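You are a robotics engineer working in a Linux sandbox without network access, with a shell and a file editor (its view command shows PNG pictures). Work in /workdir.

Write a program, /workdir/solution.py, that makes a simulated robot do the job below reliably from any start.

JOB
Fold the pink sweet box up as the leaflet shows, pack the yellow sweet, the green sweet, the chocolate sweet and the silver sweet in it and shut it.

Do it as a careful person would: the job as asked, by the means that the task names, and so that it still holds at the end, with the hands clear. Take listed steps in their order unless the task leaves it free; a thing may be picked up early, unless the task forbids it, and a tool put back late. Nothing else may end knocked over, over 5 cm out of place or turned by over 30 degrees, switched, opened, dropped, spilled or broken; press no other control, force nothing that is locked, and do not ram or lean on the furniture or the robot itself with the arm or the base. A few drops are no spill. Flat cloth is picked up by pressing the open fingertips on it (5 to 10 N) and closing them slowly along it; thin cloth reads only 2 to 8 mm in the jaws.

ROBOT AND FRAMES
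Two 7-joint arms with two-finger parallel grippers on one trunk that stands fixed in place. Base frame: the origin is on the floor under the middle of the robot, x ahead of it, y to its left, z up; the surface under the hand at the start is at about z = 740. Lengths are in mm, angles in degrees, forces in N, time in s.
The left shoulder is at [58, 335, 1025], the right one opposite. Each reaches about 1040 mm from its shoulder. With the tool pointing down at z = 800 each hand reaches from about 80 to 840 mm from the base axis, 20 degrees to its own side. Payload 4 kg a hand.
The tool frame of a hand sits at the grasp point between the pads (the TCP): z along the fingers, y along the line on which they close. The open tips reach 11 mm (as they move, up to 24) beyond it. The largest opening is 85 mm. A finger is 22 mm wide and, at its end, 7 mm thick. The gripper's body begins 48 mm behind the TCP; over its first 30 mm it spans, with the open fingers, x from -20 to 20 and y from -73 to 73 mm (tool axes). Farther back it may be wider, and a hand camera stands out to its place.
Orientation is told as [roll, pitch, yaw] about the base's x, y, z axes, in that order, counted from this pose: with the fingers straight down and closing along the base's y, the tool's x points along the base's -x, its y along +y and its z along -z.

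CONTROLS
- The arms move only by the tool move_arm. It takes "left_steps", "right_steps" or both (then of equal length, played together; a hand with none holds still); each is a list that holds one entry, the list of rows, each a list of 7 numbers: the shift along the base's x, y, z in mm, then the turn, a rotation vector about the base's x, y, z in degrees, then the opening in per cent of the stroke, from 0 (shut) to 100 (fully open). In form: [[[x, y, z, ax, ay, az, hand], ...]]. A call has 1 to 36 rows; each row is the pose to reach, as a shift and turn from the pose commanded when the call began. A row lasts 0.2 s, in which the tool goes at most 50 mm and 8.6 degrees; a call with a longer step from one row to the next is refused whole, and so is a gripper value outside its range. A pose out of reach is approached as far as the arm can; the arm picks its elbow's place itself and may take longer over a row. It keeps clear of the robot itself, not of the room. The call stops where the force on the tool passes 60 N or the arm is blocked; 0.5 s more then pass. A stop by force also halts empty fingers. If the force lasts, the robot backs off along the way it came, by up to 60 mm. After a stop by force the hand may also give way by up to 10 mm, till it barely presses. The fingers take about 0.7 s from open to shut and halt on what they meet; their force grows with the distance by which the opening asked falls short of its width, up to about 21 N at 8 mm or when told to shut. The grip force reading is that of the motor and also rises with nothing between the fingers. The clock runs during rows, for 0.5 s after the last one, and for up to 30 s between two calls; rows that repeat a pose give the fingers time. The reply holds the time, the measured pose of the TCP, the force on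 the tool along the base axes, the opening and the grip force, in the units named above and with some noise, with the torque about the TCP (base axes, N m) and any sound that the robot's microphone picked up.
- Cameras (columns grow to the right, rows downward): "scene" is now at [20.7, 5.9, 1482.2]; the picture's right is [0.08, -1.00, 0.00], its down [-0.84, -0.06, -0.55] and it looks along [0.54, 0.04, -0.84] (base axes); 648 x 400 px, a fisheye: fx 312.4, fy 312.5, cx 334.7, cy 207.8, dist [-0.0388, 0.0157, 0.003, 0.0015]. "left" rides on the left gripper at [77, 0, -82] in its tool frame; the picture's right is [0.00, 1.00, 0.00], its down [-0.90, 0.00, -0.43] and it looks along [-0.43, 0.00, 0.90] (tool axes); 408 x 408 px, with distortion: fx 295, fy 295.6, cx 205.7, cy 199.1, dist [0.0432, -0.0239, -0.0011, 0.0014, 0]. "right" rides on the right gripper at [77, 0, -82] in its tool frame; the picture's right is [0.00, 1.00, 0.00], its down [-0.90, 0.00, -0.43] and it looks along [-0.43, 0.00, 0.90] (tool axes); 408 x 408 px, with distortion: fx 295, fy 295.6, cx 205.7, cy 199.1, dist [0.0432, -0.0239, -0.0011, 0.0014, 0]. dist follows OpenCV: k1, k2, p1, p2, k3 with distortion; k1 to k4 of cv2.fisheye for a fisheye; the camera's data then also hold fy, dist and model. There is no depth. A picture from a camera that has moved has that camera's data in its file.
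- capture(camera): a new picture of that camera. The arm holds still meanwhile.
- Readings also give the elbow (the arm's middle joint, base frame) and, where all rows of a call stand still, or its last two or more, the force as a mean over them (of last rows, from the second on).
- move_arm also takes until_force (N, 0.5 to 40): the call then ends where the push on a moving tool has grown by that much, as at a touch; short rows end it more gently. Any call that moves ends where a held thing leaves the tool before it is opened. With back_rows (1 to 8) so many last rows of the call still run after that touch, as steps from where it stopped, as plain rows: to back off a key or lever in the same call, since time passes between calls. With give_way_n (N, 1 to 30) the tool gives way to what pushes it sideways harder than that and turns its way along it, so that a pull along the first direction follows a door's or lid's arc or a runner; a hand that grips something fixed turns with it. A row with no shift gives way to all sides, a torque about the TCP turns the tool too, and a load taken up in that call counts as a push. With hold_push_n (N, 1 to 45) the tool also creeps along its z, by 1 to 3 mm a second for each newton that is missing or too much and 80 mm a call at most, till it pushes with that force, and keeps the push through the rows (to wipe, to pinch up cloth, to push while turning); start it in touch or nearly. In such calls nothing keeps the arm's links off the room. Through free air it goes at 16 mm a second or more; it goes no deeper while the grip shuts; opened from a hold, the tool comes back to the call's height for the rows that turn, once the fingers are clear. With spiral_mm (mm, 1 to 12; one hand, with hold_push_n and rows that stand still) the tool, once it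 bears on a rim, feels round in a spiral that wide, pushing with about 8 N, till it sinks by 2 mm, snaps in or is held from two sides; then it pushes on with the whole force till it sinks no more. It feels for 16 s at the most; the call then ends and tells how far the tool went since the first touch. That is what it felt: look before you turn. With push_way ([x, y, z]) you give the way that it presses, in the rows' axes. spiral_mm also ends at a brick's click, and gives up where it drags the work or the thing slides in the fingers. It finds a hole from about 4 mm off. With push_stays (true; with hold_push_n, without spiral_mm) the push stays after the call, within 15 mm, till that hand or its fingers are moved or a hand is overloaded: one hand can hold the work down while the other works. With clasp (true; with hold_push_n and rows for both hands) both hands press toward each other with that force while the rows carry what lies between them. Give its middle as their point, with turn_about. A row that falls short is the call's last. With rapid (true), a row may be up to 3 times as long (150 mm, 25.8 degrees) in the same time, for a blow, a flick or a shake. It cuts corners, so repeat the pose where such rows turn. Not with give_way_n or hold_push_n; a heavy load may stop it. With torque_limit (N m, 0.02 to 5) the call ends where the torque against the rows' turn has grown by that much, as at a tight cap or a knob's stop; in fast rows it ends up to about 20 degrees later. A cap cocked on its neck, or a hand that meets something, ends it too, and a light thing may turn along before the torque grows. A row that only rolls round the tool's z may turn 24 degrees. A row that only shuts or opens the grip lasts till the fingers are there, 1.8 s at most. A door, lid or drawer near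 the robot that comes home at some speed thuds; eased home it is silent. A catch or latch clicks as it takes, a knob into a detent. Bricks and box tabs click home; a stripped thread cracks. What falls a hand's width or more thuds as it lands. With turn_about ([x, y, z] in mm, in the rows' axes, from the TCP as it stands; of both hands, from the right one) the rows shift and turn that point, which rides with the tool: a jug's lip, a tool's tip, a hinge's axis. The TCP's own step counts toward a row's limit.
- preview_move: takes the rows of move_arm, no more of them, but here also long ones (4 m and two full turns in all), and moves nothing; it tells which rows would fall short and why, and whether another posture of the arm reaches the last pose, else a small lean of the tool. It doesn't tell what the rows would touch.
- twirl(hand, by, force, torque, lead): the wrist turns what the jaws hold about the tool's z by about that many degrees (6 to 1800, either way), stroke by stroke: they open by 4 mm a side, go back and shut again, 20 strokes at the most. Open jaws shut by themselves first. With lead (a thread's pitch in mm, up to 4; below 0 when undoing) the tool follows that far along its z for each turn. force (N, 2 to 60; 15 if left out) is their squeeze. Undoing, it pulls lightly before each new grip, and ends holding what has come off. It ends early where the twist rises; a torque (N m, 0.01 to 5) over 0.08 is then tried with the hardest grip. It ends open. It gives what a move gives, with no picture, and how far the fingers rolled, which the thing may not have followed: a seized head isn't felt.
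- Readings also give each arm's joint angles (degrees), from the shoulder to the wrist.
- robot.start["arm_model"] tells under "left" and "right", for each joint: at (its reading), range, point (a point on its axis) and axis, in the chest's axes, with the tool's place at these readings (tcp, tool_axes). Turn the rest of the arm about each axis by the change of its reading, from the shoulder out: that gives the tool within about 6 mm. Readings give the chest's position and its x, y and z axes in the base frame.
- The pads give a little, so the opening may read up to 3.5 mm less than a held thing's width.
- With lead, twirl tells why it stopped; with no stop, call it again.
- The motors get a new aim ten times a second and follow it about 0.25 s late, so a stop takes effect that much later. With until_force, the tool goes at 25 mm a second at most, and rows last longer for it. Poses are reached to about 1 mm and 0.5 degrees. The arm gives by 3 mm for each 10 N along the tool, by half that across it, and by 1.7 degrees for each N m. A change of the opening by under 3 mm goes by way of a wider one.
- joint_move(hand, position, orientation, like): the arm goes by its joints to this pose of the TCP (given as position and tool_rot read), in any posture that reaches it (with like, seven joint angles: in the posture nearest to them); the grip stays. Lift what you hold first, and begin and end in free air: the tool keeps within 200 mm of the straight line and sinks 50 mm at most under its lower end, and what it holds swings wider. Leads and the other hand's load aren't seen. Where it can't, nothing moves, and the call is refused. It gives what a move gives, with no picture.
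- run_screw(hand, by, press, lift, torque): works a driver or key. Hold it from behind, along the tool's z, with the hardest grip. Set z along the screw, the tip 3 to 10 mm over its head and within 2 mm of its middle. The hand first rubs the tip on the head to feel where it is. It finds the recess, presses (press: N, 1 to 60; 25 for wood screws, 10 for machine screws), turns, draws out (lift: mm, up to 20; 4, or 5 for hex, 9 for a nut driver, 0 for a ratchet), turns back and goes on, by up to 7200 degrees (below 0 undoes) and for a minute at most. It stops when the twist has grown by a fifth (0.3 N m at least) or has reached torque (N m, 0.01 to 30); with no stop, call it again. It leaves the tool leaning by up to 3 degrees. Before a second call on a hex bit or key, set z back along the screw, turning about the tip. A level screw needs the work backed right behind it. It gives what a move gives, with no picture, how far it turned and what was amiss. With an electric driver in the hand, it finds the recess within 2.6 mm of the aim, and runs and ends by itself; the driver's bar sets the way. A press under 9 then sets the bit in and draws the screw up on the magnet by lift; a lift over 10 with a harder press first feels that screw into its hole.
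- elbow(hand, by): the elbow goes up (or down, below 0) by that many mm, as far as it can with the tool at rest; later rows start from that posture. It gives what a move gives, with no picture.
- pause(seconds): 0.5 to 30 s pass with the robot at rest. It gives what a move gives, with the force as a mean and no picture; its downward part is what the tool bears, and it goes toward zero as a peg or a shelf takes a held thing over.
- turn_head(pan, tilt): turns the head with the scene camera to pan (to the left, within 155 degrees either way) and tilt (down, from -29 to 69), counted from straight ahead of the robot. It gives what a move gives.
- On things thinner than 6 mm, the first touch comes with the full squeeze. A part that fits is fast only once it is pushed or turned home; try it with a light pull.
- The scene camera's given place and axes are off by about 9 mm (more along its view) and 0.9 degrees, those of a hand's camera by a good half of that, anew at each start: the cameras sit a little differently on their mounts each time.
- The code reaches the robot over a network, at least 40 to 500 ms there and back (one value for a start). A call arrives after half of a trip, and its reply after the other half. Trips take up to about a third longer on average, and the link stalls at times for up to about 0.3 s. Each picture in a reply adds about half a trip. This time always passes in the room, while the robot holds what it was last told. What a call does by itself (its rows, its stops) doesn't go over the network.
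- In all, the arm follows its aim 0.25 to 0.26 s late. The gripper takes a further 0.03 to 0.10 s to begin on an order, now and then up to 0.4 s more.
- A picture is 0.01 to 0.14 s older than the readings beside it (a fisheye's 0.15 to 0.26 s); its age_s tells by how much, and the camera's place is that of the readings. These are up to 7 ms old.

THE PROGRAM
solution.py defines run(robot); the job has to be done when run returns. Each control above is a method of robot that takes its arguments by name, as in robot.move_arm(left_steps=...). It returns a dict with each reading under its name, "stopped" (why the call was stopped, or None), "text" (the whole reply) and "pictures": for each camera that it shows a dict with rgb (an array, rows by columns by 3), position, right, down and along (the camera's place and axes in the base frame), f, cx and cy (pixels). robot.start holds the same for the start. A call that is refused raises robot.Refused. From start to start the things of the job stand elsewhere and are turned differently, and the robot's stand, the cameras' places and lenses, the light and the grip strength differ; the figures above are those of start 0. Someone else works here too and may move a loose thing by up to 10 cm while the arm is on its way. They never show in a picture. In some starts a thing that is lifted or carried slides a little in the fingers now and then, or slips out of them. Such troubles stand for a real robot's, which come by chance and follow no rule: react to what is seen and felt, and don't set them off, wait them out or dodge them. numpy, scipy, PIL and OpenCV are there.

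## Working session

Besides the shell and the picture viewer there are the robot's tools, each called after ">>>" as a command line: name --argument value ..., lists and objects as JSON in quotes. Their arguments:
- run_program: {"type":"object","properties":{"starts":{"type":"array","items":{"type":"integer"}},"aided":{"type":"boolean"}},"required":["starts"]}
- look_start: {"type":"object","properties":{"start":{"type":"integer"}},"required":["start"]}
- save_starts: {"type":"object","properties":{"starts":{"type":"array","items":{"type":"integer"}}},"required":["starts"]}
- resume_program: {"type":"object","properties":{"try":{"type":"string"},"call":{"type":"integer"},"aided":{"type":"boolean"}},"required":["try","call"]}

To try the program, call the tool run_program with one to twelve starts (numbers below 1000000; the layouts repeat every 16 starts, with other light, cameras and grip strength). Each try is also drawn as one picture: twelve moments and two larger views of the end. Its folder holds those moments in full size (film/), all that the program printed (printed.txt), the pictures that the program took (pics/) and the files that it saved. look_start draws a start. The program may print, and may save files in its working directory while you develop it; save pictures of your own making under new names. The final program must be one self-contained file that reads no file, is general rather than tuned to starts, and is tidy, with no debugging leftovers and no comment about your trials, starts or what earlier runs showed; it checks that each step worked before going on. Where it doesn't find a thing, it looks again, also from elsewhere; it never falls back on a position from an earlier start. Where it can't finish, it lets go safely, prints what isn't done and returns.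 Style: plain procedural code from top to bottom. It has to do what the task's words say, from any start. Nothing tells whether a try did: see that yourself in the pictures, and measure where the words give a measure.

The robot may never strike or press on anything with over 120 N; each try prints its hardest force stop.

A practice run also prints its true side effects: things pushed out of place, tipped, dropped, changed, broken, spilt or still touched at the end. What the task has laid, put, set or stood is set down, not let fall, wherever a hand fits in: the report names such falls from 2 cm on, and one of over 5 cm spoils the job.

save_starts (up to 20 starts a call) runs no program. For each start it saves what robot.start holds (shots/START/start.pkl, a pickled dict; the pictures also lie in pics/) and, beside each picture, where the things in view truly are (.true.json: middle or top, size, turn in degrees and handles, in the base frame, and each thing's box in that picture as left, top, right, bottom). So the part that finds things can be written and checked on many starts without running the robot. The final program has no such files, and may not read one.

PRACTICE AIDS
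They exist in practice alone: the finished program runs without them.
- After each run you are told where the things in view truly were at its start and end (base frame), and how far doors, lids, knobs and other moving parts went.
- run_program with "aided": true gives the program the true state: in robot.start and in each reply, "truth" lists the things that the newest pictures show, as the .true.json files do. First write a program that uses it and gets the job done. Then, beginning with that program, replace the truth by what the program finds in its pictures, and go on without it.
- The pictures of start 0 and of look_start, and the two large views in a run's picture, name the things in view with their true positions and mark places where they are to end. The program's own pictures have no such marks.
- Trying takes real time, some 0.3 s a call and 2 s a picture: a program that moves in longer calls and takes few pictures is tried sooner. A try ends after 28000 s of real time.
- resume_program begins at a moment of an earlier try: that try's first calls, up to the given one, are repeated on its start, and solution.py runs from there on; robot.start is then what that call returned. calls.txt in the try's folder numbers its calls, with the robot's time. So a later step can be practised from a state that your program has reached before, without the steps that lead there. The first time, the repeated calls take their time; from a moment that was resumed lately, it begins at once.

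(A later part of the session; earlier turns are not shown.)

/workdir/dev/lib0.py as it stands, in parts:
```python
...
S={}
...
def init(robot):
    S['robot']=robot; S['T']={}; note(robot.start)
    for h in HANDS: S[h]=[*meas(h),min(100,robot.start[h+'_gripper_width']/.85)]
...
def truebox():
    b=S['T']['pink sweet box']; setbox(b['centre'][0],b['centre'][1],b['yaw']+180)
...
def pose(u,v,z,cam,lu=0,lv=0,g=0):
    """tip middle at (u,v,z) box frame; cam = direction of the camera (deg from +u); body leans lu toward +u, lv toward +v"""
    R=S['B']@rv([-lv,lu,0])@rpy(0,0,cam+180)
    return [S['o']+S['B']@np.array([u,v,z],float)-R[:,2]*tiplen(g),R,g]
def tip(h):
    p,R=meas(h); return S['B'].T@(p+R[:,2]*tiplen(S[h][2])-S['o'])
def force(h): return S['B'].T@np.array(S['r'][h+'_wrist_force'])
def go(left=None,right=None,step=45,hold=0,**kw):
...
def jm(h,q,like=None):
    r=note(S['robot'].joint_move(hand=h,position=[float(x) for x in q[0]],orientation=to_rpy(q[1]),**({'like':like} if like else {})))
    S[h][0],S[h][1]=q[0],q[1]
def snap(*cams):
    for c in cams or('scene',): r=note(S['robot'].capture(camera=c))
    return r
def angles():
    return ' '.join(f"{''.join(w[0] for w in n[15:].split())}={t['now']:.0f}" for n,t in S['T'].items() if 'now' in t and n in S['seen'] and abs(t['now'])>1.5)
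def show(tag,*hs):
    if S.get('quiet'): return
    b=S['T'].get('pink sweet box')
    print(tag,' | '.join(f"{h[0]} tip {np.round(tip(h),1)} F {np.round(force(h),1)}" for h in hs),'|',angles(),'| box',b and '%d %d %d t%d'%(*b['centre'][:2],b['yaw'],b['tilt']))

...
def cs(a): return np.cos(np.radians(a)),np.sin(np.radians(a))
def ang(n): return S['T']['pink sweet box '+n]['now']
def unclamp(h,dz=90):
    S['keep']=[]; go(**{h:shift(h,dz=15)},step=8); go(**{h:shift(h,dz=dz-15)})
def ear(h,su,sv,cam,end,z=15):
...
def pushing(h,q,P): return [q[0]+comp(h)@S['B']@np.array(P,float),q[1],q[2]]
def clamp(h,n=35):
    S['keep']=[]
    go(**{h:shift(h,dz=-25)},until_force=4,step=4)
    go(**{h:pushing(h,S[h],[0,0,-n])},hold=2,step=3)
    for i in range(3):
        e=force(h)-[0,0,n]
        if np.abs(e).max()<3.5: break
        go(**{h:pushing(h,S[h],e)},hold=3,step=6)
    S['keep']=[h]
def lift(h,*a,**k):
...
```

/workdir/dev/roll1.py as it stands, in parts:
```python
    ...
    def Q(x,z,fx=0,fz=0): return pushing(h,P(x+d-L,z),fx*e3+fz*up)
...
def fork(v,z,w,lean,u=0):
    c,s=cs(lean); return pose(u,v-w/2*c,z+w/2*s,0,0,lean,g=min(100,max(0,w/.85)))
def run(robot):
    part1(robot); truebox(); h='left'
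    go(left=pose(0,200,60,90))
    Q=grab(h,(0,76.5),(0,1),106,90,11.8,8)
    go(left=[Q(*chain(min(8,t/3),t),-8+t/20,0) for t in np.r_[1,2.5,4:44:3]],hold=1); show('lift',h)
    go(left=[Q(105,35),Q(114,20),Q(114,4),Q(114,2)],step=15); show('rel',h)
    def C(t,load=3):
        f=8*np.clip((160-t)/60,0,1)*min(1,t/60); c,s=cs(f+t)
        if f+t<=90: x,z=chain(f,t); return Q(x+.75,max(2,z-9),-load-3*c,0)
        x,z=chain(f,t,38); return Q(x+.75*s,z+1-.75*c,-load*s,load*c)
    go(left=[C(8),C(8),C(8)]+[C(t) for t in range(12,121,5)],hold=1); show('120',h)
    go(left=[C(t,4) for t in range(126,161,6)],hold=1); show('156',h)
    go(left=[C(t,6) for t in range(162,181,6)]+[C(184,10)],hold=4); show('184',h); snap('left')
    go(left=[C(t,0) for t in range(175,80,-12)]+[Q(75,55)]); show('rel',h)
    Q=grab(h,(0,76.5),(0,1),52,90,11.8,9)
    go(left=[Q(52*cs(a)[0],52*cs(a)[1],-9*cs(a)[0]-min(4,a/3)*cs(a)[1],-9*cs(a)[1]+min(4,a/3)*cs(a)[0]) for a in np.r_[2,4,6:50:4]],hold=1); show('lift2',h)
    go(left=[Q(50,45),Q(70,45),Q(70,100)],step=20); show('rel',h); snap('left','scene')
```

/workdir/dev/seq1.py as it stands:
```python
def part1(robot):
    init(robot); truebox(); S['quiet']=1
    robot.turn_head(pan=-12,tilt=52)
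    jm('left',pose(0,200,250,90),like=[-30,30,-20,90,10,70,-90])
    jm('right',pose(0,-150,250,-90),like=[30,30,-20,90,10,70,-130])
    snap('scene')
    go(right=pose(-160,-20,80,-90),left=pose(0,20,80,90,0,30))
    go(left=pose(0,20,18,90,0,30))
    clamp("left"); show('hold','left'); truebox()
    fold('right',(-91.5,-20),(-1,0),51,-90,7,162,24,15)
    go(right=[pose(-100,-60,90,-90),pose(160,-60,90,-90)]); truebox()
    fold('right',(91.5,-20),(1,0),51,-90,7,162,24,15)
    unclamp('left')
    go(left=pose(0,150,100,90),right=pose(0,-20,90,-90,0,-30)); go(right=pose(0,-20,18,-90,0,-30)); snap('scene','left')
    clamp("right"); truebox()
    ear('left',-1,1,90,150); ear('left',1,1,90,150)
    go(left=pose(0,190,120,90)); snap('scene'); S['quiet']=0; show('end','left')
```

>>> run_program --starts '[13]' --aided true

```text
start 13: the program ran to its end; ended at 156 s after 59 calls; force stops 0; side effects: sweet box is still touched; picture: runs/031_start13/film.png
truly, at the start (base frame, mm): pink sweet box middle [472.0, -126.0, 741.0], turned -178.0 degrees; yellow sweet middle [540.0, 282.0, 753.0], turned -133.0 degrees; pink sweet box inside top [472.0, -127.0, 743.0], turned -178.0 degrees; green sweet middle [490.0, 228.0, 753.0], turned -133.0 degrees; chocolate sweet middle [594.0, 232.0, 753.0], turned -133.0 degrees; silver sweet middle [544.0, 178.0, 752.0], turned -133.0 degrees; pink sweet box left side middle [589.0, -121.0, 741.0], turned to 0.0 degrees (shut 90.0, open 0.0); pink sweet box left front ear middle [585.0, -19.0, 741.0], turned to -0.0 degrees (shut 90.0, open 0.0); pink sweet box front wall middle [468.0, -24.0, 741.0], turned to -0.0 degrees (shut 90.0, open 0.0); sweets tray middle [542.0, 230.0, 746.0], turned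 -133.0 degrees; pink sweet box left back ear middle [593.0, -223.0, 741.0], turned to 0.0 degrees (shut 90.0, open 0.0); pink sweet box back wall middle [476.0, -228.0, 741.0], turned to -0.0 degrees (shut 90.0, open 0.0); pink sweet box wall top middle [467.0, 5.0, 741.0], turned to -0.0 degrees (shut 90.0, open 0.0); pink sweet box inner wall middle [466.0, 34.0, 741.0], turned to -0.0 degrees (shut 90.0, open 0.0); sweet box leaflet middle [797.0, -125.0, 873.0], turned -102.0 degrees; pink sweet box right side middle [355.0, -130.0, 741.0], turned to 0.0 degrees (shut 90.0, open 0.0)
truly, at the end (base frame, mm): pink sweet box middle [470.0, -122.0, 741.0], turned -177.0 degrees; yellow sweet middle [540.0, 282.0, 753.0], turned -133.0 degrees; pink sweet box inside top [470.0, -124.0, 743.0], turned -177.0 degrees; green sweet middle [490.0, 228.0, 753.0], turned -133.0 degrees; chocolate sweet middle [594.0, 232.0, 753.0], turned -133.0 degrees; silver sweet middle [544.0, 178.0, 752.0], turned -133.0 degrees; pink sweet box back wall middle [475.0, -224.0, 741.0], turned to 0.2 degrees (shut 90.0, open 0.0); pink sweet box inner wall middle [465.0, -11.0, 789.0], turned to 8.3 degrees (shut 90.0, open 0.0); pink sweet box left side middle [564.0, -118.0, 767.0], turned to 83.6 degrees (shut 90.0, open 0.0); pink sweet box right side middle [376.0, -126.0, 767.0], turned to 83.1 degrees (shut 90.0, open 0.0); pink sweet box wall top middle [464.0, 1.0, 763.0], turned to 86.2 degrees (shut 90.0, open 0.0); pink sweet box front wall middle [465.0, -22.0, 751.0], turned to 20.7 degrees (shut 90.0, open 0.0); pink sweet box left front ear middle [532.0, -41.0, 770.0], turned to 80.5 degrees (shut 90.0, open 0.0); pink sweet box right back ear middle [361.0, -221.0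, 764.0], turned to -42.6 degrees (shut 90.0, open 0.0); pink sweet box right front ear middle [401.0, -47.0, 770.0], turned to 79.5 degrees (shut 90.0, open 0.0); pink sweet box lid middle [479.0, -321.0, 742.0], turned to -0.2 degrees (shut 90.0, open 0.0)
truly, parts that move: pink sweet box left side turns from 90 (shut) to 0 (open) degrees: 0 at the start, 0 to 161.6 on the way, 83.6 at the end; pink sweet box left front ear turns from 90 (shut) to 0 (open) degrees: -0 at the start, -78.9 to 152.8 on the way, 80.5 at the end; pink sweet box front wall turns from 90 (shut) to 0 (open) degrees: -0 at the start, -0.1 to 48.1 on the way, 20.7 at the end; pink sweet box left back ear turns from 90 (shut) to 0 (open) degrees: 0 at the start, -78.9 to 0.1 on the way, -42.6 at the end; pink sweet box back wall turns from 90 (shut) to 0 (open) degrees: -0 at the start, -0 to 0.2 on the way, 0.2 at the end; pink sweet box wall top turns from 90 (shut) to 0 (open) degrees: -0 at the start, -0 to 155 on the way, 86.2 at the end; pink sweet box inner wall turns from 90 (shut) to 0 (open) degrees: -0 at the start, -1.1 to 22.4 on the way, 8.3 at the end; pink sweet box right side turns from 90 (shut) to 0 (open) degrees: 0 at the start, 0 to 161.4 on the way, 83.1 at the end
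end l tip [  2.  189.  121.6] F [ 0.   0.4 -1. ] | ls=85 lfe=81 lbe=-43 rs=84 rfe=79 rbe=-43 | box 470 -122 -177 t0
  edge at 106.1 of 106.0 z -0.1 N 9.5 Fz 1.7
lift l tip [  1.5 173.7  50.5] F [-1.   6.9  3. ] | ls=85 lfe=80 fw=7 lbe=-43 wt=31 iw=15 rs=84 rfe=79 rbe=-43 | box 470 -122 -177 t0
rel l tip [  0.4 201.6   1.9] F [-0.1  0.1 -0.2] | ls=85 lfe=80 lbe=-43 wt=10 rs=84 rfe=79 rbe=-43 | box 470 -122 -177 t0
120 l tip [  0.9 116.7  46. ] F [1.8 1.7 1.1] | ls=85 lfe=80 fw=6 lbe=-43 wt=106 iw=11 rs=84 rfe=79 rbe=-43 | box 470 -122 -177 t0
156 l tip [ -0.7 101.4  23.9] F [ 1.9 -0.3  2.6] | ls=85 lfe=89 lbe=-43 wt=142 iw=10 rs=84 rfe=89 rbe=-43 | box 470 -122 -177 t0
184 l tip [-0.9 97.3  6.8] F [-0.3 -2.7  9.2] | ls=85 lfe=111 lbe=-43 wt=155 iw=22 rs=84 rfe=110 rbe=-43 | box 470 -122 -177 t0
rel l tip [  0.9 162.7  56.7] F [0.9 0.5 0.3] | ls=84 lfe=81 lbe=-43 wt=86 iw=8 rs=84 rfe=80 rbe=-43 | box 470 -122 -177 t0
  edge at 51.9 of 52.0 z 0.1 N 9.7 Fz 1.8
lift2 l tip [  1.  122.1  38.2] F [0.5 8.  3.3] | ls=84 lfe=81 fw=48 lbe=-43 wt=87 iw=8 rs=83 rfe=81 rbe=-43 | box 470 -122 -177 t0
rel l tip [  1.6 158.  100.9] F [ 0.9 -0.2  0.1] | ls=84 lfe=80 fw=21 lbe=-43 wt=86 iw=8 rs=83 rfe=80 rbe=-43 | box 470 -122 -177 t0
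```

```bash
cd /workdir; python3 - <<'E'
s=open('dev/roll1.py').read()
s=s.replace("part1(robot); truebox(); h='left'","part1(robot); truebox(); h='left'; S['quiet']=1")
s=s.replace("show('rel',h); snap('left','scene')\n","""S['quiet']=0
    def Bp(f,lam=30):
        if f<90-lam: return np.array([77.5,1])+51.1*np.array(cs(f))-15*np.array(cs(lam))[::-1]
        return np.array([77.5,1])+36*np.array(cs(f))
    b=Bp(20)
    go(left=[fork(b[0]+30,95,85,30),fork(b[0]+25,45,85,30),fork(b[0]+8,7,85,30)],step=25); show('fork',h); snap('left')
    for f0,f1 in ((20,50),(50,70),(70,90)):
        go(left=[pushing(h,fork(*Bp(f),85,30),[0,-4,0]) for f in np.arange(f0,f1+1,5)],hold=1); show('f%d'%f1,h)
    snap('left')
    def T(be):
        A=np.array([69.7,52])-36*np.array(cs(be))-np.array(cs(be))[::-1]*[1,-1]; lam=np.interp(be,[-20,0,60],[30,25,0]); w=(77.5-A[0])/cs(lam)[0]
        return pushing(h,fork(77.5,A[1]-w*cs(lam)[1],w-np.interp(be,[20,60],[0,2]),lam),[0,-2,-4*cs(be)[0]])
    go(left=T(-20),step=8,hold=2)
    for b0,b1 in ((-20,0),(0,20),(20,40),(40,60),(60,75),(75,85)):
        go(left=[T(b) for b in np.arange(b0+5,b1+1,5)],hold=2); show('b%d w%.1f'%(b1,S['r']['left_gripper_width']),h)
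        if b1 in(20,60): snap('left')
    go(left=pose(0,73,15,0),hold=4); show('shut %.1f'%S['r']['left_gripper_width'],h); snap('left')
    go(left=pose(0,73,15,0,g=40),hold=2); go(left=pose(0,73,100,0,g=40)); show('rel',h); snap('left','scene')
""")
open('dev/roll1.py','w').write(s)
E
cat dev/lib0.py dev/seq1.py dev/roll1.py > solution.py
```

```text
(no output)
```

>>> run_program --starts '[13]' --aided true

```text
start 13: the program ran to its end; ended at 189 s after 81 calls; force stops 0; side effects: sweet box is still touched; picture: runs/032_start13/film.png
truly, at the start (base frame, mm): pink sweet box middle [472.0, -126.0, 741.0], turned -178.0 degrees; yellow sweet middle [540.0, 282.0, 753.0], turned -133.0 degrees; pink sweet box inside top [472.0, -127.0, 743.0], turned -178.0 degrees; green sweet middle [490.0, 228.0, 753.0], turned -133.0 degrees; chocolate sweet middle [594.0, 232.0, 753.0], turned -133.0 degrees; silver sweet middle [544.0, 178.0, 752.0], turned -133.0 degrees; pink sweet box left side middle [589.0, -121.0, 741.0], turned to 0.0 degrees (shut 90.0, open 0.0); pink sweet box left front ear middle [585.0, -19.0, 741.0], turned to -0.0 degrees (shut 90.0, open 0.0); pink sweet box front wall middle [468.0, -24.0, 741.0], turned to -0.0 degrees (shut 90.0, open 0.0); sweets tray middle [542.0, 230.0, 746.0], turned -133.0 degrees; pink sweet box left back ear middle [593.0, -223.0, 741.0], turned to 0.0 degrees (shut 90.0, open 0.0); pink sweet box back wall middle [476.0, -228.0, 741.0], turned to -0.0 degrees (shut 90.0, open 0.0); pink sweet box wall top middle [467.0, 5.0, 741.0], turned to -0.0 degrees (shut 90.0, open 0.0); pink sweet box inner wall middle [466.0, 34.0, 741.0], turned to -0.0 degrees (shut 90.0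, open 0.0); sweet box leaflet middle [797.0, -125.0, 873.0], turned -102.0 degrees; pink sweet box right side middle [355.0, -130.0, 741.0], turned to 0.0 degrees (shut 90.0, open 0.0)
truly, at the end (base frame, mm): pink sweet box middle [470.0, -123.0, 741.0], turned -177.0 degrees; yellow sweet middle [540.0, 282.0, 753.0], turned -133.0 degrees; pink sweet box inside top [470.0, -124.0, 743.0], turned -177.0 degrees; green sweet middle [490.0, 228.0, 753.0], turned -133.0 degrees; chocolate sweet middle [594.0, 232.0, 753.0], turned -133.0 degrees; silver sweet middle [544.0, 178.0, 752.0], turned -133.0 degrees; pink sweet box back wall middle [475.0, -225.0, 741.0], turned to 0.2 degrees (shut 90.0, open 0.0); pink sweet box left side middle [564.0, -119.0, 767.0], turned to 83.8 degrees (shut 90.0, open 0.0); pink sweet box right side middle [376.0, -127.0, 767.0], turned to 84.6 degrees (shut 90.0, open 0.0); pink sweet box left front ear middle [532.0, -42.0, 770.0], turned to 81.2 degrees (shut 90.0, open 0.0); pink sweet box right front ear middle [401.0, -46.0, 770.0], turned to 78.0 degrees (shut 90.0, open 0.0); pink sweet box front wall middle [466.0, -21.0, 741.0], turned to -0.0 degrees (shut 90.0, open 0.0); pink sweet box right back ear middle [361.0, -222.0, 765.0], turned to -42.6 degrees (shut 90.0, open 0.0); pink sweet box wall top middle [464.0, 8.0, 742.0], turned to 12.5 degrees (shut 90.0, open 0.0); pink sweet box inner wall middle [463.0, 36.0, 748.0], turned to -1.5 degrees (shut 90.0, open 0.0); pink sweet box lid middle [479.0, -322.0, 742.0], turned to -0.2 degrees (shut 90.0, open 0.0)
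truly, parts that move: pink sweet box left side turns from 90 (shut) to 0 (open) degrees: 0 at the start, 0 to 161.6 on the way, 83.8 at the end; pink sweet box left front ear turns from 90 (shut) to 0 (open) degrees: -0 at the start, -78.9 to 154.3 on the way, 81.2 at the end; pink sweet box front wall turns from 90 (shut) to 0 (open) degrees: -0 at the start, -0.1 to -0 on the way, -0 at the end; pink sweet box left back ear turns from 90 (shut) to 0 (open) degrees: 0 at the start, -78.9 to 0.1 on the way, -42.6 at the end; pink sweet box back wall turns from 90 (shut) to 0 (open) degrees: -0 at the start, -0 to 0.2 on the way, 0.2 at the end; pink sweet box wall top turns from 90 (shut) to 0 (open) degrees: -0 at the start, -0 to 19.8 on the way, 12.5 at the end; pink sweet box inner wall turns from 90 (shut) to 0 (open) degrees: -0 at the start, -2.6 to -0 on the way, -1.5 at the end; pink sweet box right side turns from 90 (shut) to 0 (open) degrees: 0 at the start, 0 to 161.4 on the way, 84.6 at the end
end l tip [  1.1 190.3 121.8] F [ 0.6 -0.1 -0.7] | ls=84 lfe=81 lbe=-43 rs=85 rfe=78 rbe=-43 | box 470 -123 -177 t0
  edge at 105.9 of 106.0 z -0.3 N 8.4 Fz 1.2
  edge at 26.4 of 52.0 z 6.6 N 0.3 Fz 0.0
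fork l tip [ 3.1 89.5 28.1] F [-0.3 -0.3  0.5] | ls=84 lfe=81 lbe=-43 wt=12 iw=-2 rs=85 rfe=78 rbe=-43 | box 470 -123 -177 t0
f50 l tip [ 2.5 62.  51.4] F [1.1 0.  0. ] | ls=84 lfe=81 lbe=-43 wt=12 rs=85 rfe=78 rbe=-43 | box 470 -123 -177 t0
f70 l tip [ 1.5 49.9 58. ] F [ 1.  -0.2 -0.1] | ls=84 lfe=81 lbe=-43 wt=12 rs=85 rfe=78 rbe=-43 | box 470 -123 -177 t0
f90 l tip [ 1.4 37.6 60.4] F [-1.4 -0.1 -0.3] | ls=84 lfe=81 lbe=-43 wt=12 rs=85 rfe=78 rbe=-43 | box 470 -123 -177 t0
b0 w48.0 l tip [ 1.1 54.8 42.6] F [-0.4  0.   0.7] | ls=84 lfe=81 lbe=-43 wt=12 rs=85 rfe=78 rbe=-43 | box 470 -123 -177 t0
b20 w44.0 l tip [ 0.6 56.2 34.2] F [-0.  -0.3 -0.1] | ls=84 lfe=81 lbe=-43 wt=12 rs=85 rfe=78 rbe=-43 | box 470 -123 -177 t0
b40 w36.2 l tip [ 1.4 59.1 26.7] F [-0.4  1.  -0.1] | ls=84 lfe=81 lbe=-43 wt=12 rs=85 rfe=78 rbe=-43 | box 470 -123 -177 t0
b60 w24.6 l tip [ 0.6 63.8 21.4] F [-0.1  0.1  0.3] | ls=84 lfe=81 lbe=-43 wt=12 rs=85 rfe=78 rbe=-43 | box 470 -123 -177 t0
b75 w16.5 l tip [ 1.5 68.3 18.2] F [ 0.4 -0.6  0. ] | ls=84 lfe=81 lbe=-43 wt=12 rs=85 rfe=78 rbe=-43 | box 470 -123 -177 t0
b85 w9.8 l tip [ 1.1 70.7 17.9] F [-0.5  0.  -0.4] | ls=84 lfe=81 lbe=-43 wt=12 rs=85 rfe=78 rbe=-43 | box 470 -123 -177 t0
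shut 0.1 l tip [ 2.  72.8 16.2] F [-0.2  0.8 -0.1] | ls=84 lfe=81 lbe=-43 wt=12 rs=85 rfe=78 rbe=-43 | box 470 -123 -177 t0
rel l tip [  3.7  71.6 102.1] F [ 0.3 -0.8 -0.8] | ls=84 lfe=81 lbe=-43 wt=12 rs=85 rfe=78 rbe=-43 | box 470 -123 -177 t0
```

```bash
cd /workdir; python3 - <<'E'
s=open('dev/roll1.py').read()
s=s.replace("h='left'; S['quiet']=1","h='left'")
s=s.replace("return Q(x+.75,max(2,z-9),-load-3*c,0)","return Q(x+.75,max(2,z-13),-load-7*c,0)")
s=s.replace("""    go(left=[C(8),C(8),C(8)]+[C(t) for t in range(12,121,5)],hold=1); show('120',h)
""","""    for i in range(3):
        go(left=[C(8),C(8),C(8)]+[C(t) for t in range(12,121,5)],hold=2); show('120',h)
        if ang('wall top')>60: break
        go(left=[Q(114,50),Q(114,4),Q(114,2)],step=15)
""")
open('dev/roll1.py','w').write(s)
s=open('dev/lib0.py').read()
s=s.replace("for n,t in S['T'].items() if 'now' in t","for n,t in sorted(S['T'].items()) if 'now' in t and not any(k in n for k in S.get('skip',()))")
open('dev/lib0.py','w').write(s)
s=open('dev/seq1.py').read()
s=s.replace("S['quiet']=1","S['quiet']=1; S['skip']=['back ear']")
open('dev/seq1.py','w').write(s)
E
cat dev/lib0.py dev/seq1.py dev/roll1.py > solution.py
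```

```text
(no output)
```

>>> run_program --starts '[13]' --aided true

```text
start 13: the program ran to its end; ended at 184 s after 78 calls; force stops 0; side effects: sweet box is still touched; picture: runs/033_start13/film.png
truly, at the start (base frame, mm): pink sweet box middle [472.0, -126.0, 741.0], turned -178.0 degrees; yellow sweet middle [540.0, 282.0, 753.0], turned -133.0 degrees; pink sweet box inside top [472.0, -127.0, 743.0], turned -178.0 degrees; green sweet middle [490.0, 228.0, 753.0], turned -133.0 degrees; chocolate sweet middle [594.0, 232.0, 753.0], turned -133.0 degrees; silver sweet middle [544.0, 178.0, 752.0], turned -133.0 degrees; pink sweet box left side middle [589.0, -121.0, 741.0], turned to 0.0 degrees (shut 90.0, open 0.0); pink sweet box left front ear middle [585.0, -19.0, 741.0], turned to -0.0 degrees (shut 90.0, open 0.0); pink sweet box front wall middle [468.0, -24.0, 741.0], turned to -0.0 degrees (shut 90.0, open 0.0); sweets tray middle [542.0, 230.0, 746.0], turned -133.0 degrees; pink sweet box left back ear middle [593.0, -223.0, 741.0], turned to 0.0 degrees (shut 90.0, open 0.0); pink sweet box back wall middle [476.0, -228.0, 741.0], turned to -0.0 degrees (shut 90.0, open 0.0); pink sweet box wall top middle [467.0, 5.0, 741.0], turned to -0.0 degrees (shut 90.0, open 0.0); pink sweet box inner wall middle [466.0, 34.0, 741.0], turned to -0.0 degrees (shut 90.0, open 0.0); sweet box leaflet middle [797.0, -125.0, 873.0], turned -102.0 degrees; pink sweet box right side middle [355.0, -130.0, 741.0], turned to 0.0 degrees (shut 90.0, open 0.0)
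truly, at the end (base frame, mm): pink sweet box middle [470.0, -122.0, 741.0], turned -177.0 degrees; yellow sweet middle [540.0, 282.0, 753.0], turned -133.0 degrees; pink sweet box inside top [470.0, -124.0, 743.0], turned -177.0 degrees; green sweet middle [490.0, 228.0, 753.0], turned -133.0 degrees; chocolate sweet middle [594.0, 232.0, 753.0], turned -133.0 degrees; silver sweet middle [544.0, 178.0, 752.0], turned -133.0 degrees; pink sweet box inner wall middle [466.0, -43.0, 793.0], turned to 32.5 degrees (shut 90.0, open 0.0); pink sweet box back wall middle [476.0, -225.0, 741.0], turned to 0.2 degrees (shut 90.0, open 0.0); pink sweet box wall top middle [465.0, -17.0, 784.0], turned to 80.1 degrees (shut 90.0, open 0.0); pink sweet box left side middle [562.0, -118.0, 767.0], turned to 90.1 degrees (shut 90.0, open 0.0); pink sweet box front wall middle [465.0, -30.0, 762.0], turned to 51.5 degrees (shut 90.0, open 0.0); pink sweet box right side middle [379.0, -127.0, 767.0], turned to 90.1 degrees (shut 90.0, open 0.0); pink sweet box right front ear middle [404.0, -51.0, 767.0], turned to 87.4 degrees (shut 90.0, open 0.0); pink sweet box left front ear middle [528.0, -45.0, 767.0], turned to 87.4 degrees (shut 90.0, open 0.0); pink sweet box right back ear middle [365.0, -222.0, 767.0], turned to -42.7 degrees (shut 90.0, open 0.0); pink sweet box lid middle [481.0, -321.0, 742.0], turned to -0.2 degrees (shut 90.0, open 0.0)
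truly, parts that move: pink sweet box left side turns from 90 (shut) to 0 (open) degrees: 0 at the start, 0 to 161.7 on the way, 90.1 at the end; pink sweet box left front ear turns from 90 (shut) to 0 (open) degrees: -0 at the start, -78.9 to 152 on the way, 87.4 at the end; pink sweet box front wall turns from 90 (shut) to 0 (open) degrees: -0 at the start, -0.1 to 90.5 on the way, 51.5 at the end; pink sweet box left back ear turns from 90 (shut) to 0 (open) degrees: 0 at the start, -78.9 to 0.1 on the way, -42.6 at the end; pink sweet box back wall turns from 90 (shut) to 0 (open) degrees: -0 at the start, -0 to 0.2 on the way, 0.2 at the end; pink sweet box wall top turns from 90 (shut) to 0 (open) degrees: -0 at the start, -0 to 154.8 on the way, 80.1 at the end; pink sweet box inner wall turns from 90 (shut) to 0 (open) degrees: -0 at the start, -0.6 to 64 on the way, 32.5 at the end; pink sweet box right side turns from 90 (shut) to 0 (open) degrees: 0 at the start, 0 to 161.6 on the way, 90.1 at the end
end l tip [  3.7 190.4 119.1] F [-0.6  0.4  0.1] | lfe=80 ls=84 rfe=80 rs=86 | box 470 -122 -177 t0
  edge at 105.7 of 106.0 z -0.1 N 9.2 Fz 1.2
lift l tip [  1.4 174.6  47.9] F [-0.3  6.4  2.9] | fw=6 iw=15 lfe=80 ls=84 rfe=80 rs=86 wt=31 | box 470 -122 -177 t0
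rel l tip [  1.8 201.2   0. ] F [0.1 0.3 0.3] | lfe=80 ls=84 rfe=80 rs=86 wt=10 | box 470 -122 -177 t0
120 l tip [  1.  118.6  43.6] F [2.  2.9 1.3] | fw=9 iw=10 lfe=80 ls=84 rfe=80 rs=86 wt=103 | box 470 -123 -177 t0
156 l tip [  0.4 104.3  21.8] F [1.5 1.5 2.1] | iw=10 lfe=90 ls=84 rfe=90 rs=86 wt=143 | box 470 -123 -177 t0
184 l tip [ 0.4 99.5  5.6] F [-0.7 -0.1 13.6] | iw=24 lfe=110 ls=84 rfe=111 rs=86 wt=155 | box 470 -123 -177 t0
rel l tip [ -0.8 161.3  54.3] F [0.1 0.2 0.5] | iw=10 lfe=80 ls=83 rfe=80 rs=85 wt=86 | box 470 -123 -177 t0
  edge at 51.3 of 52.0 z -0.1 N 8.8 Fz 2.7
lift2 l tip [ -0.4 123.9  36.2] F [-1.8  9.6  4.2] | fw=44 iw=10 lfe=80 ls=83 rfe=81 rs=84 wt=89 | box 470 -123 -177 t0
fork l tip [-1.  90.6 28. ] F [ 1.3 -0.1  0.3] | fw=18 iw=10 lfe=80 ls=83 rfe=80 rs=84 wt=86 | box 470 -123 -177 t0
f50 l tip [ 0.4 66.  47.4] F [ 1.   3.1 -1.2] | fw=49 iw=10 lfe=81 ls=83 rfe=81 rs=83 wt=86 | box 470 -123 -177 t0
f70 l tip [ 0.1 53.7 54.9] F [-0.3  4.4 -2.1] | fw=67 iw=9 lfe=86 ls=83 rfe=86 rs=83 wt=83 | box 470 -123 -177 t0
f90 l tip [-0.1 41.1 57.7] F [-0.3  5.1 -1.7] | fw=87 iw=9 lfe=99 ls=85 rfe=99 rs=85 wt=74 | box 470 -123 -177 t0
b0 w48.6 l tip [ 0.2 55.7 40.7] F [0.6 3.4 1.2] | fw=88 iw=10 lfe=93 ls=89 rfe=93 rs=89 wt=87 | box 470 -123 -177 t0
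b20 w44.6 l tip [-0.2 55.8 32.9] F [0.3 0.7 2.2] | fw=90 iw=14 lfe=90 ls=90 rfe=90 rs=90 wt=97 | box 470 -123 -177 t0
b40 w36.1 l tip [-0.5 59.4 27.9] F [1.6 1.  5.4] | fw=90 iw=30 lfe=90 ls=90 rfe=90 rs=90 wt=99 | box 470 -123 -177 t0
b60 w25.4 l tip [-0.5 64.6 23.1] F [0.4 0.6 4.6] | fw=90 iw=52 lfe=90 ls=90 rfe=90 rs=90 wt=99 | box 470 -123 -177 t0
b75 w21.3 l tip [-0.6 66.9 21.6] F [-1.3 -0.1  9.8] | fw=90 iw=60 lfe=90 ls=90 rfe=90 rs=90 wt=98 | box 470 -123 -177 t0
b85 w20.3 l tip [-0.6 67.6 21.5] F [ 1.3 -2.5  9.4] | fw=89 iw=63 lfe=90 ls=90 rfe=90 rs=90 wt=97 | box 470 -123 -177 t0
shut 20.3 l tip [-0.6 67.8 21.3] F [-0.7 -4.3  9.4] | fw=89 iw=64 lfe=90 ls=90 rfe=90 rs=90 wt=96 | box 470 -123 -177 t0
rel l tip [ -2.   73.3 101.5] F [ 0.5 -0.6 -0.3] | fw=52 iw=32 lfe=87 ls=90 rfe=87 rs=90 wt=80 | box 470 -122 -177 t0
```

```bash
cd /workdir
python3 - <<'E'
s=open('dev/roll1.py').read()
s=s.replace("h='left'\n","h='left'; S['quiet']=1\n",1)
s=s.replace("A=np.array([69.7,52])-36*np.array(cs(be))","A=np.array([69.7,52])-np.interp(be,[0,40],[38,43])*np.array(cs(be))")
a=s.index("    for b0,b1 in ((-20,0)")
s=s[:a]+"""    go(left=[T(b) for b in np.arange(-15,61,5)],hold=2); show('b60 w%.1f'%(S['r']['left_gripper_width']),h)
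    go(left=[T(65),T(68)],hold=2); show('b68 w%.1f'%(S['r']['left_gripper_width']),h)
    for v,z in ((69,13),(70,15),(71,17),(72,19),(72,22),(73,18),(73,13),(73,9)):
        go(left=pose(0,v,z,0),hold=3); show('shut %.1f %.0fN'%(S['r']['left_gripper_width'],S['r']['left_gripper_force']),h)
    snap('left')
    go(left=pose(0,73,15,0,g=40),hold=2); go(left=pose(0,73,100,0,g=40)); show('rel',h); snap('left','scene')
"""
s=s.replace("show('f%d'%f1,h)","").replace("show('fork',h); snap('left')","")
open('dev/roll1.py','w').write(s)
E
cat dev/lib0.py dev/seq1.py dev/roll1.py > solution.py
```

```text
(no output)
```

>>> run_program --starts '[13]' --aided true

```text
start 13: the program ran to its end; ended at 189 s after 78 calls; force stops 0; side effects: sweet box is still touched; picture: runs/034_start13/film.png
truly, at the start (base frame, mm): pink sweet box middle [472.0, -126.0, 741.0], turned -178.0 degrees; yellow sweet middle [540.0, 282.0, 753.0], turned -133.0 degrees; pink sweet box inside top [472.0, -127.0, 743.0], turned -178.0 degrees; green sweet middle [490.0, 228.0, 753.0], turned -133.0 degrees; chocolate sweet middle [594.0, 232.0, 753.0], turned -133.0 degrees; silver sweet middle [544.0, 178.0, 752.0], turned -133.0 degrees; pink sweet box left side middle [589.0, -121.0, 741.0], turned to 0.0 degrees (shut 90.0, open 0.0); pink sweet box left front ear middle [585.0, -19.0, 741.0], turned to -0.0 degrees (shut 90.0, open 0.0); pink sweet box front wall middle [468.0, -24.0, 741.0], turned to -0.0 degrees (shut 90.0, open 0.0); sweets tray middle [542.0, 230.0, 746.0], turned -133.0 degrees; pink sweet box left back ear middle [593.0, -223.0, 741.0], turned to 0.0 degrees (shut 90.0, open 0.0); pink sweet box back wall middle [476.0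, -228.0, 741.0], turned to -0.0 degrees (shut 90.0, open 0.0); pink sweet box wall top middle [467.0, 5.0, 741.0], turned to -0.0 degrees (shut 90.0, open 0.0); pink sweet box inner wall middle [466.0, 34.0, 741.0], turned to -0.0 degrees (shut 90.0, open 0.0); sweet box leaflet middle [797.0, -125.0, 873.0], turned -102.0 degrees; pink sweet box right side middle [355.0, -130.0, 741.0], turned to 0.0 degrees (shut 90.0, open 0.0)
truly, at the end (base frame, mm): pink sweet box middle [468.0, -121.0, 741.0], turned -177.0 degrees; yellow sweet middle [540.0, 282.0, 753.0], turned -133.0 degrees; pink sweet box inside top [468.0, -123.0, 743.0], turned -177.0 degrees; green sweet middle [490.0, 228.0, 753.0], turned -133.0 degrees; chocolate sweet middle [594.0, 232.0, 753.0], turned -133.0 degrees; silver sweet middle [544.0, 178.0, 752.0], turned -133.0 degrees; pink sweet box wall top middle [463.0, -48.0, 793.0], turned to 83.6 degrees (shut 90.0, open 0.0); pink sweet box back wall middle [473.0, -224.0, 742.0], turned to 0.3 degrees (shut 90.0, open 0.0); pink sweet box left side middle [559.0, -116.0, 767.0], turned to 90.2 degrees (shut 90.0, open 0.0); pink sweet box inner wall middle [464.0, -52.0, 768.0], turned to 95.6 degrees (shut 90.0, open 0.0); pink sweet box front wall middle [463.0, -45.0, 767.0], turned to 89.5 degrees (shut 90.0, open 0.0); pink sweet box right side middle [376.0, -126.0, 767.0], turned to 90.2 degrees (shut 90.0, open 0.0); pink sweet box left front ear middle [525.0, -45.0, 767.0], turned to 89.6 degrees (shut 90.0, open 0.0); pink sweet box right front ear middle [401.0, -52.0, 767.0], turned to 89.6 degrees (shut 90.0, open 0.0); pink sweet box right back ear middle [362.0, -222.0, 767.0], turned to -42.6 degrees (shut 90.0, open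 0.0); pink sweet box lid middle [479.0, -320.0, 742.0], turned to -0.3 degrees (shut 90.0, open 0.0)
truly, parts that move: pink sweet box left side turns from 90 (shut) to 0 (open) degrees: 0 at the start, 0 to 161.6 on the way, 90.2 at the end; pink sweet box left front ear turns from 90 (shut) to 0 (open) degrees: -0 at the start, -78.8 to 152.3 on the way, 89.6 at the end; pink sweet box front wall turns from 90 (shut) to 0 (open) degrees: -0 at the start, -0.1 to 90.5 on the way, 89.5 at the end; pink sweet box left back ear turns from 90 (shut) to 0 (open) degrees: 0 at the start, -78.9 to 0.1 on the way, -42.5 at the end; pink sweet box back wall turns from 90 (shut) to 0 (open) degrees: -0 at the start, -0 to 0.4 on the way, 0.3 at the end; pink sweet box wall top turns from 90 (shut) to 0 (open) degrees: -0 at the start, -0 to 154.8 on the way, 83.6 at the end; pink sweet box inner wall turns from 90 (shut) to 0 (open) degrees: -0 at the start, -1.5 to 109.3 on the way, 95.6 at the end; pink sweet box right side turns from 90 (shut) to 0 (open) degrees: 0 at the start, 0 to 161.4 on the way, 90.2 at the end
end l tip [ -0.  190.6 120.2] F [-0.5 -0.2 -0.2] | lfe=81 ls=85 rfe=80 rs=84 | box 468 -122 -177 t0
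  edge at 106.5 of 106.0 z -0.1 N 6.9 Fz 1.9
  edge at 51.8 of 52.0 z 0.0 N 8.1 Fz 2.7
b60 w29.2 l tip [ 0.6 62.7 19.1] F [-0.6  3.   7.1] | fw=90 iw=49 lfe=90 ls=90 rfe=90 rs=90 wt=99 | box 468 -122 -177 t0
b68 w24.5 l tip [ 0.6 65.3 16.1] F [-1.   3.   5.9] | fw=90 iw=59 lfe=90 ls=90 rfe=90 rs=90 wt=98 | box 468 -122 -177 t0
shut 22.4 32N l tip [ 0.6 66.8 15.4] F [ 1.6 -2.3  0.3] | fw=89 iw=64 lfe=90 ls=90 rfe=90 rs=90 wt=96 | box 468 -122 -177 t0
shut 22.4 32N l tip [ 0.5 66.8 15.5] F [ 1.6 -3.8 -0.2] | fw=89 iw=65 lfe=90 ls=90 rfe=90 rs=90 wt=95 | box 468 -122 -177 t0
shut 22.1 31N l tip [ 0.4 67.1 15.5] F [ 4.3 -5.5 -2.7] | fw=89 iw=66 lfe=90 ls=90 rfe=90 rs=90 wt=94 | box 468 -122 -177 t0
shut 21.4 30N l tip [-0.2 67.6 15.8] F [ 4.4 -7.6 -4.8] | fw=89 iw=68 lfe=90 ls=90 rfe=90 rs=90 wt=93 | box 468 -122 -177 t0
shut 13.9 23N l tip [-0.5 72.1 17.5] F [ 0.4 -2.8 -5.4] | fw=89 iw=100 lfe=90 ls=90 rfe=90 rs=90 wt=72 | box 467 -121 -177 t0
shut 9.3 32N l tip [-0.4 74.2 18. ] F [-1.5  1.8  0. ] | fw=90 iw=109 lfe=90 ls=90 rfe=90 rs=90 wt=71 | box 467 -121 -177 t0
shut 9.3 33N l tip [-0.3 74.2 17.9] F [-4.7  4.7  5.1] | fw=90 iw=109 lfe=90 ls=90 rfe=90 rs=90 wt=72 | box 467 -121 -177 t0
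shut 9.3 33N l tip [-0.2 74.2 17.8] F [-6.4  6.1 10.3] | fw=90 iw=107 lfe=90 ls=90 rfe=90 rs=90 wt=73 | box 468 -121 -177 t0
   ! ['heard: click, click']
rel l tip [  1.4  72.6 101.3] F [0.6 0.5 0.8] | fw=90 iw=96 lfe=90 ls=90 rfe=90 rs=90 wt=84 | box 468 -121 -177 t0
```

```bash
cd /workdir
cat > dev/seq2.py <<'E'
UP=np.array([0,0,1.])
def plain(L): return lambda a,back=0:(L-back)*np.array(cs(a))
def hook(t,back=0):
    f=min(8,t/4)*np.clip((160-t)/60,0,1); iw=min(t/2,max(14,t-150))
    return 51.1*np.array(cs(f))-[51.1,0]+6.8*np.array(cs(f+t-iw))+(48.1-back)*np.array(cs(f+t))
def grab(h,H,e,L,cam,w,N):
    H=np.array(H,float); e=np.array(e,float); e3=np.r_[e,0]; up=UP
    P=lambda d,z:pose(*(H+e*(d+w)),z,cam)
    go(**{h:P(L+8,10)},step=25)
    go(**{h:[pushing(h,P(L+8,0),-5*up),pushing(h,P(L+1,0),-5*up-3*e3),pushing(h,P(L,0),-N*e3-5*up),pushing(h,P(L,0),-N*e3-2*up)]},step=3,hold=3)
    for i in range(4):
        f=force(h); t=tip(h); d=(t[:2]-H)@e-w
        if f@e3>N-2 and f[2]<3.5: break
        go(**{h:pushing(h,S[h],-(N-f@e3)*e3+(f[2]-1.5)*up)},hold=3)
    if not S.get('quiet') or abs(d-L)>2.5: print('  edge at %.1f of %.1f z %.1f N %.1f Fz %.1f'%(d,L,t[2],f@e3,f[2]))
    def Q(x,z,fx=0,fz=0): return pushing(h,P(x+d-L,z),fx*e3+fz*up)
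    return Q
def first(h,H,e,L,cam,w,top,shape,N=9):
    for i in range(3):
        Q=grab(h,H,e,L,cam,w,N)
        go(**{h:[Q(*shape(a),-N*cs(a)[0]-min(3,a/5)*cs(a)[1],-N*cs(a)[1]*.6+min(3,a/5)*cs(a)[0]) for a in np.r_[1.5,3.5,6:top+1:4]]},hold=2); show('  lift',h)
        ok=np.linalg.norm(force(h))>2
        if not ok: print('LIFT FAILED',H,angles())
        go(**{h:[Q(L-2,L*.6),Q(L+8,L*.4)]},step=15)
        if ok: return Q
def crease(h,H,e,L,cam,end,last,shape=None,dwell=5):
    xf=abs(np.dot(cs(cam),e))>.5; w=11.8 if xf else 6.3; lap=13 if xf else 9
    shape=shape or plain(L)
    Q=first(h,H,e,L,cam,w,42 if xf else 38,shape)
    def C(a,load=3):
        c,s=cs(a)
        if a<=90: x,z=shape(a); return Q(x+1,max(2,z-lap),-load-7*c*c,1.5*c)
        x,z=shape(a,10); return Q(x+s,z+1-c,-load*s,load*c)
    for i in range(3):
        go(**{h:[Q(L+8,3),Q(L+8,2),C(8),C(8),C(8)]+[C(a) for a in range(14,111,6)]},hold=2,step=15); show('  110',h)
        if np.linalg.norm(force(h))>1.3: break
        print('PASS 2 FAILED',H,angles()); go(**{h:[Q(0,L+15),Q(L+10,L)]},step=20)
    go(**{h:[C(a,3+(last-3)*max(0,a-140)/max(1,end-140)) for a in list(range(117,end,7))+[end]]},hold=dwell); show('  folded',h)
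    go(**{h:[C(a,0) for a in range(end,90,-14)]+[Q(14,L-8),Q(20,L+25)]}); show('  free',h)
def fork(v,z,w,lean,u=0):
    c,s=cs(lean); return pose(u,v-w/2*c,z+w/2*s,0,0,lean,g=min(100,max(0,w/.85)))
def front(h='left'):
    go(left=pose(0,200,60,90))
    crease(h,(0,127.6),(0,1),54.9,90,178,10,hook)
    first(h,(0,76.5),(0,1),52,90,11.8,50,plain(52)); go(left=pose(0,160,100,90))
    def Bp(f,lam=30):
        if f<90-lam: return np.array([77.5,1])+51.1*np.array(cs(f))-15*np.array(cs(lam))[::-1]
        return np.array([77.5,1])+36*np.array(cs(f))
    b=Bp(20)
    go(left=[fork(b[0]+30,95,85,30),fork(b[0]+25,45,85,30),fork(b[0]+8,7,85,30)],step=25)
    go(left=[pushing(h,fork(*Bp(f),85,30),[0,-4,0]) for f in np.arange(20,91,5)],hold=1)
    def T(be):
        A=np.array([69.7,52])-np.interp(be,[0,40],[38,43])*np.array(cs(be))-np.array(cs(be))[::-1]*[1,-1]; lam=np.interp(be,[-20,0,60],[30,25,0]); w=(77.5-A[0])/cs(lam)[0]
        return pushing(h,fork(77.5,A[1]-w*cs(lam)[1],w-np.interp(be,[20,60],[0,2]),lam),[0,-2,-4*cs(be)[0]])
    go(left=[T(b) for b in np.r_[-20:66:5,68]],step=8,hold=1)
    for v,z in ((69,13),(71,17),(72,20),(72,23),(73,26)):
        go(left=pose(0,v,z,0),hold=3); show('shut %.1f'%(S['r']['left_gripper_width']),h)
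        if S['r']['left_gripper_width']<15: break
    go(left=pose(0,73,16,0),hold=2)
    go(left=pose(0,73,16,0,g=40),hold=2); go(left=pose(0,73,100,0,g=40)); show('rel',h)
def part1(robot):
    init(robot); truebox(); S['quiet']=1
    robot.turn_head(pan=-15,tilt=52)
    jm('left',pose(0,200,250,90),like=[-30,30,-20,90,10,70,-90])
    jm('right',pose(0,-150,250,-90),like=[30,30,-20,90,10,70,-130])
    snap('scene')
    go(right=pose(-160,-20,80,-90),left=pose(0,20,80,90,0,30))
    go(left=pose(0,20,18,90,0,30))
    clamp("left"); truebox()
    crease('right',(-91.5,-20),(-1,0),51,-90,162,24)
    go(right=[pose(-100,-60,90,-90),pose(160,-60,90,-90)]); truebox()
    crease('right',(91.5,-20),(1,0),51,-90,162,24)
    unclamp('left')
    go(left=pose(0,150,100,90),right=pose(0,-20,90,-90,0,-30)); go(right=pose(0,-20,18,-90,0,-30)); snap('scene','left')
    clamp("right"); truebox()
    ear('left',-1,1,90,150); ear('left',1,1,90,150); truebox()
    front()
    unclamp('right')
    go(right=pose(0,-150,100,-90),left=pose(0,20,100,90,0,30)); go(left=pose(0,20,18,90,0,30))
    clamp("left"); truebox()
    ear('right',-1,-1,-90,150); ear('right',1,-1,-90,150)
    unclamp('left'); go(right=pose(-160,-230,100,-90)); snap('scene','right'); S['quiet']=0; show('front done')
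    S['skip']=['front','side','top','inner']
E
cat > dev/e1.py <<'E'
def run(robot):
    part1(robot)
    go(left=[pose(0,-170,110,90,0,20),pose(0,-170,16,90,0,20)]); clamp('left'); truebox(); show('hold','left')
    crease('right',(-87.5,-215),(-1,0),42.5,-90,168,12)
    go(right=[pose(-100,-250,90,-90),pose(160,-250,90,-90)]); truebox()
    crease('right',(87.5,-215),(1,0),42.5,-90,160,8)
    go(right=[pose(100,-330,90,-90),pose(0,-340,50,-90)]); truebox()
    crease('right',(0,-271.4),(0,-1),42.2,-90,175,14)
    unclamp('left'); go(left=pose(0,20,120,90,0,30),right=pose(0,-340,150,-90)); snap('scene','right'); show('end')
E
cat dev/lib0.py dev/seq2.py dev/e1.py > solution.py
```

```text
(no output)
```

>>> run_program --starts '[13]' --aided true

```text
start 13: the program crashed; ended at 88 s after 33 calls; force stops 0; side effects: sweet box is still touched; picture: runs/035_start13/film.png
truly, at the start (base frame, mm): pink sweet box middle [472.0, -126.0, 741.0], turned -178.0 degrees; yellow sweet middle [540.0, 282.0, 753.0], turned -133.0 degrees; pink sweet box inside top [472.0, -127.0, 743.0], turned -178.0 degrees; green sweet middle [490.0, 228.0, 753.0], turned -133.0 degrees; chocolate sweet middle [594.0, 232.0, 753.0], turned -133.0 degrees; silver sweet middle [544.0, 178.0, 752.0], turned -133.0 degrees; pink sweet box left side middle [589.0, -121.0, 741.0], turned to 0.0 degrees (shut 90.0, open 0.0); pink sweet box left front ear middle [585.0, -19.0, 741.0], turned to -0.0 degrees (shut 90.0, open 0.0); pink sweet box front wall middle [468.0, -24.0, 741.0], turned to -0.0 degrees (shut 90.0, open 0.0); sweets tray middle [542.0, 230.0, 746.0], turned -133.0 degrees; pink sweet box left back ear middle [593.0, -223.0, 741.0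], turned to 0.0 degrees (shut 90.0, open 0.0); pink sweet box back wall middle [476.0, -228.0, 741.0], turned to -0.0 degrees (shut 90.0, open 0.0); pink sweet box wall top middle [467.0, 5.0, 741.0], turned to -0.0 degrees (shut 90.0, open 0.0); pink sweet box inner wall middle [466.0, 34.0, 741.0], turned to -0.0 degrees (shut 90.0, open 0.0); sweet box leaflet middle [797.0, -125.0, 873.0], turned -102.0 degrees; pink sweet box right side middle [355.0, -130.0, 741.0], turned to 0.0 degrees (shut 90.0, open 0.0)
truly, at the end (base frame, mm): pink sweet box middle [474.0, -125.0, 741.0], turned -177.0 degrees; yellow sweet middle [540.0, 282.0, 753.0], turned -133.0 degrees; pink sweet box inside top [474.0, -127.0, 743.0], turned -177.0 degrees; green sweet middle [490.0, 228.0, 753.0], turned -133.0 degrees; chocolate sweet middle [594.0, 232.0, 753.0], turned -133.0 degrees; silver sweet middle [544.0, 178.0, 752.0], turned -133.0 degrees; pink sweet box left side middle [591.0, -119.0, 741.0], turned to 0.0 degrees (shut 90.0, open 0.0); pink sweet box front wall middle [469.0, -23.0, 742.0], turned to 0.1 degrees (shut 90.0, open 0.0); pink sweet box right side middle [381.0, -131.0, 767.0], turned to 85.6 degrees (shut 90.0, open 0.0); pink sweet box left back ear middle [597.0, -221.0, 742.0], turned to 0.2 degrees (shut 90.0, open 0.0); pink sweet box wall top middle [467.0, 6.0, 742.0], turned to -0.0 degrees (shut 90.0, open 0.0); pink sweet box right front ear middle [358.0, -35.0, 766.0], turned to -38.4 degrees (shut 90.0, open 0.0); pink sweet box inner wall middle [466.0, 34.0, 742.0], turned to -0.0 degrees (shut 90.0, open 0.0); pink sweet box back wall middle [480.0, -228.0, 742.0], turned to 0.1 degrees (shut 90.0, open 0.0); sweet box leaflet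 middle [797.0, -125.0, 873.0], turned -102.0 degrees; pink sweet box right back ear middle [369.0, -227.0, 766.0], turned to -38.4 degrees (shut 90.0, open 0.0)
truly, parts that move: pink sweet box left side turns from 90 (shut) to 0 (open) degrees: 0 at the start, 0 to 0.1 on the way, 0 at the end; pink sweet box left front ear turns from 90 (shut) to 0 (open) degrees: -0 at the start, -0 to -0 on the way, 0 at the end; pink sweet box front wall turns from 90 (shut) to 0 (open) degrees: -0 at the start, -0 to 0.2 on the way, 0.1 at the end; pink sweet box left back ear turns from 90 (shut) to 0 (open) degrees: 0 at the start, 0 to 0.2 on the way, 0.2 at the end; pink sweet box back wall turns from 90 (shut) to 0 (open) degrees: -0 at the start, -0 to 0.1 on the way, 0.1 at the end; pink sweet box wall top turns from 90 (shut) to 0 (open) degrees: -0 at the start, -0 to -0 on the way, -0 at the end; pink sweet box inner wall turns from 90 (shut) to 0 (open) degrees: -0 at the start, -0 to -0 on the way, -0 at the end; pink sweet box right side turns from 90 (shut) to 0 (open) degrees: 0 at the start, 0 to 161.1 on the way, 85.6 at the end
LIFT FAILED (91.5, -20) rbe=-38 rfe=-38 rs=86
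LIFT FAILED (91.5, -20) rbe=-38 rfe=-38 rs=86
LIFT FAILED (91.5, -20) rbe=-38 rfe=-38 rs=86
Traceback (most recent call last):
  File "solution.py", line 227, in run
    part1(robot)
    ~~~~~^^^^^^^
  File "solution.py", line 214, in part1
    crease('right',(91.5,-20),(1,0),51,-90,162,24)
    ~~~~~~^^^^^^^^^^^^^^^^^^^^^^^^^^^^^^^^^^^^^^^^
  File "solution.py", line 177, in crease
    go(**{h:[Q(L+8,3),Q(L+8,2),C(8),C(8),C(8)]+[C(a) for a in range(14,111,6)]},hold=2,step=15); show('  110',h)
             ~^^^^^^^
TypeError: 'NoneType' object is not callable
```

```bash
cd /workdir
python3 - <<'E'
s=open('dev/seq2.py').read()
s=s.replace("""    def Q(x,z,fx=0,fz=0): return pushing(h,P(x+d-L,z),fx*e3+fz*up)
""","""    base=S['B'].T@(S[h][0]-pushing(h,P(d,0),-N*e3)[0])@e3; S['base']=base
    if not S.get('quiet') or abs(base)>2: print('  base %.1f'%base,H)
    def Q(x,z,fx=0,fz=0): return pushing(h,P(x+d-L+base*min(1,abs(fx)/6),z),fx*e3+fz*up)
""")
open('dev/seq2.py','w').write(s)
E
cat dev/lib0.py dev/seq2.py dev/e1.py > solution.py
```

```text
(no output)
```

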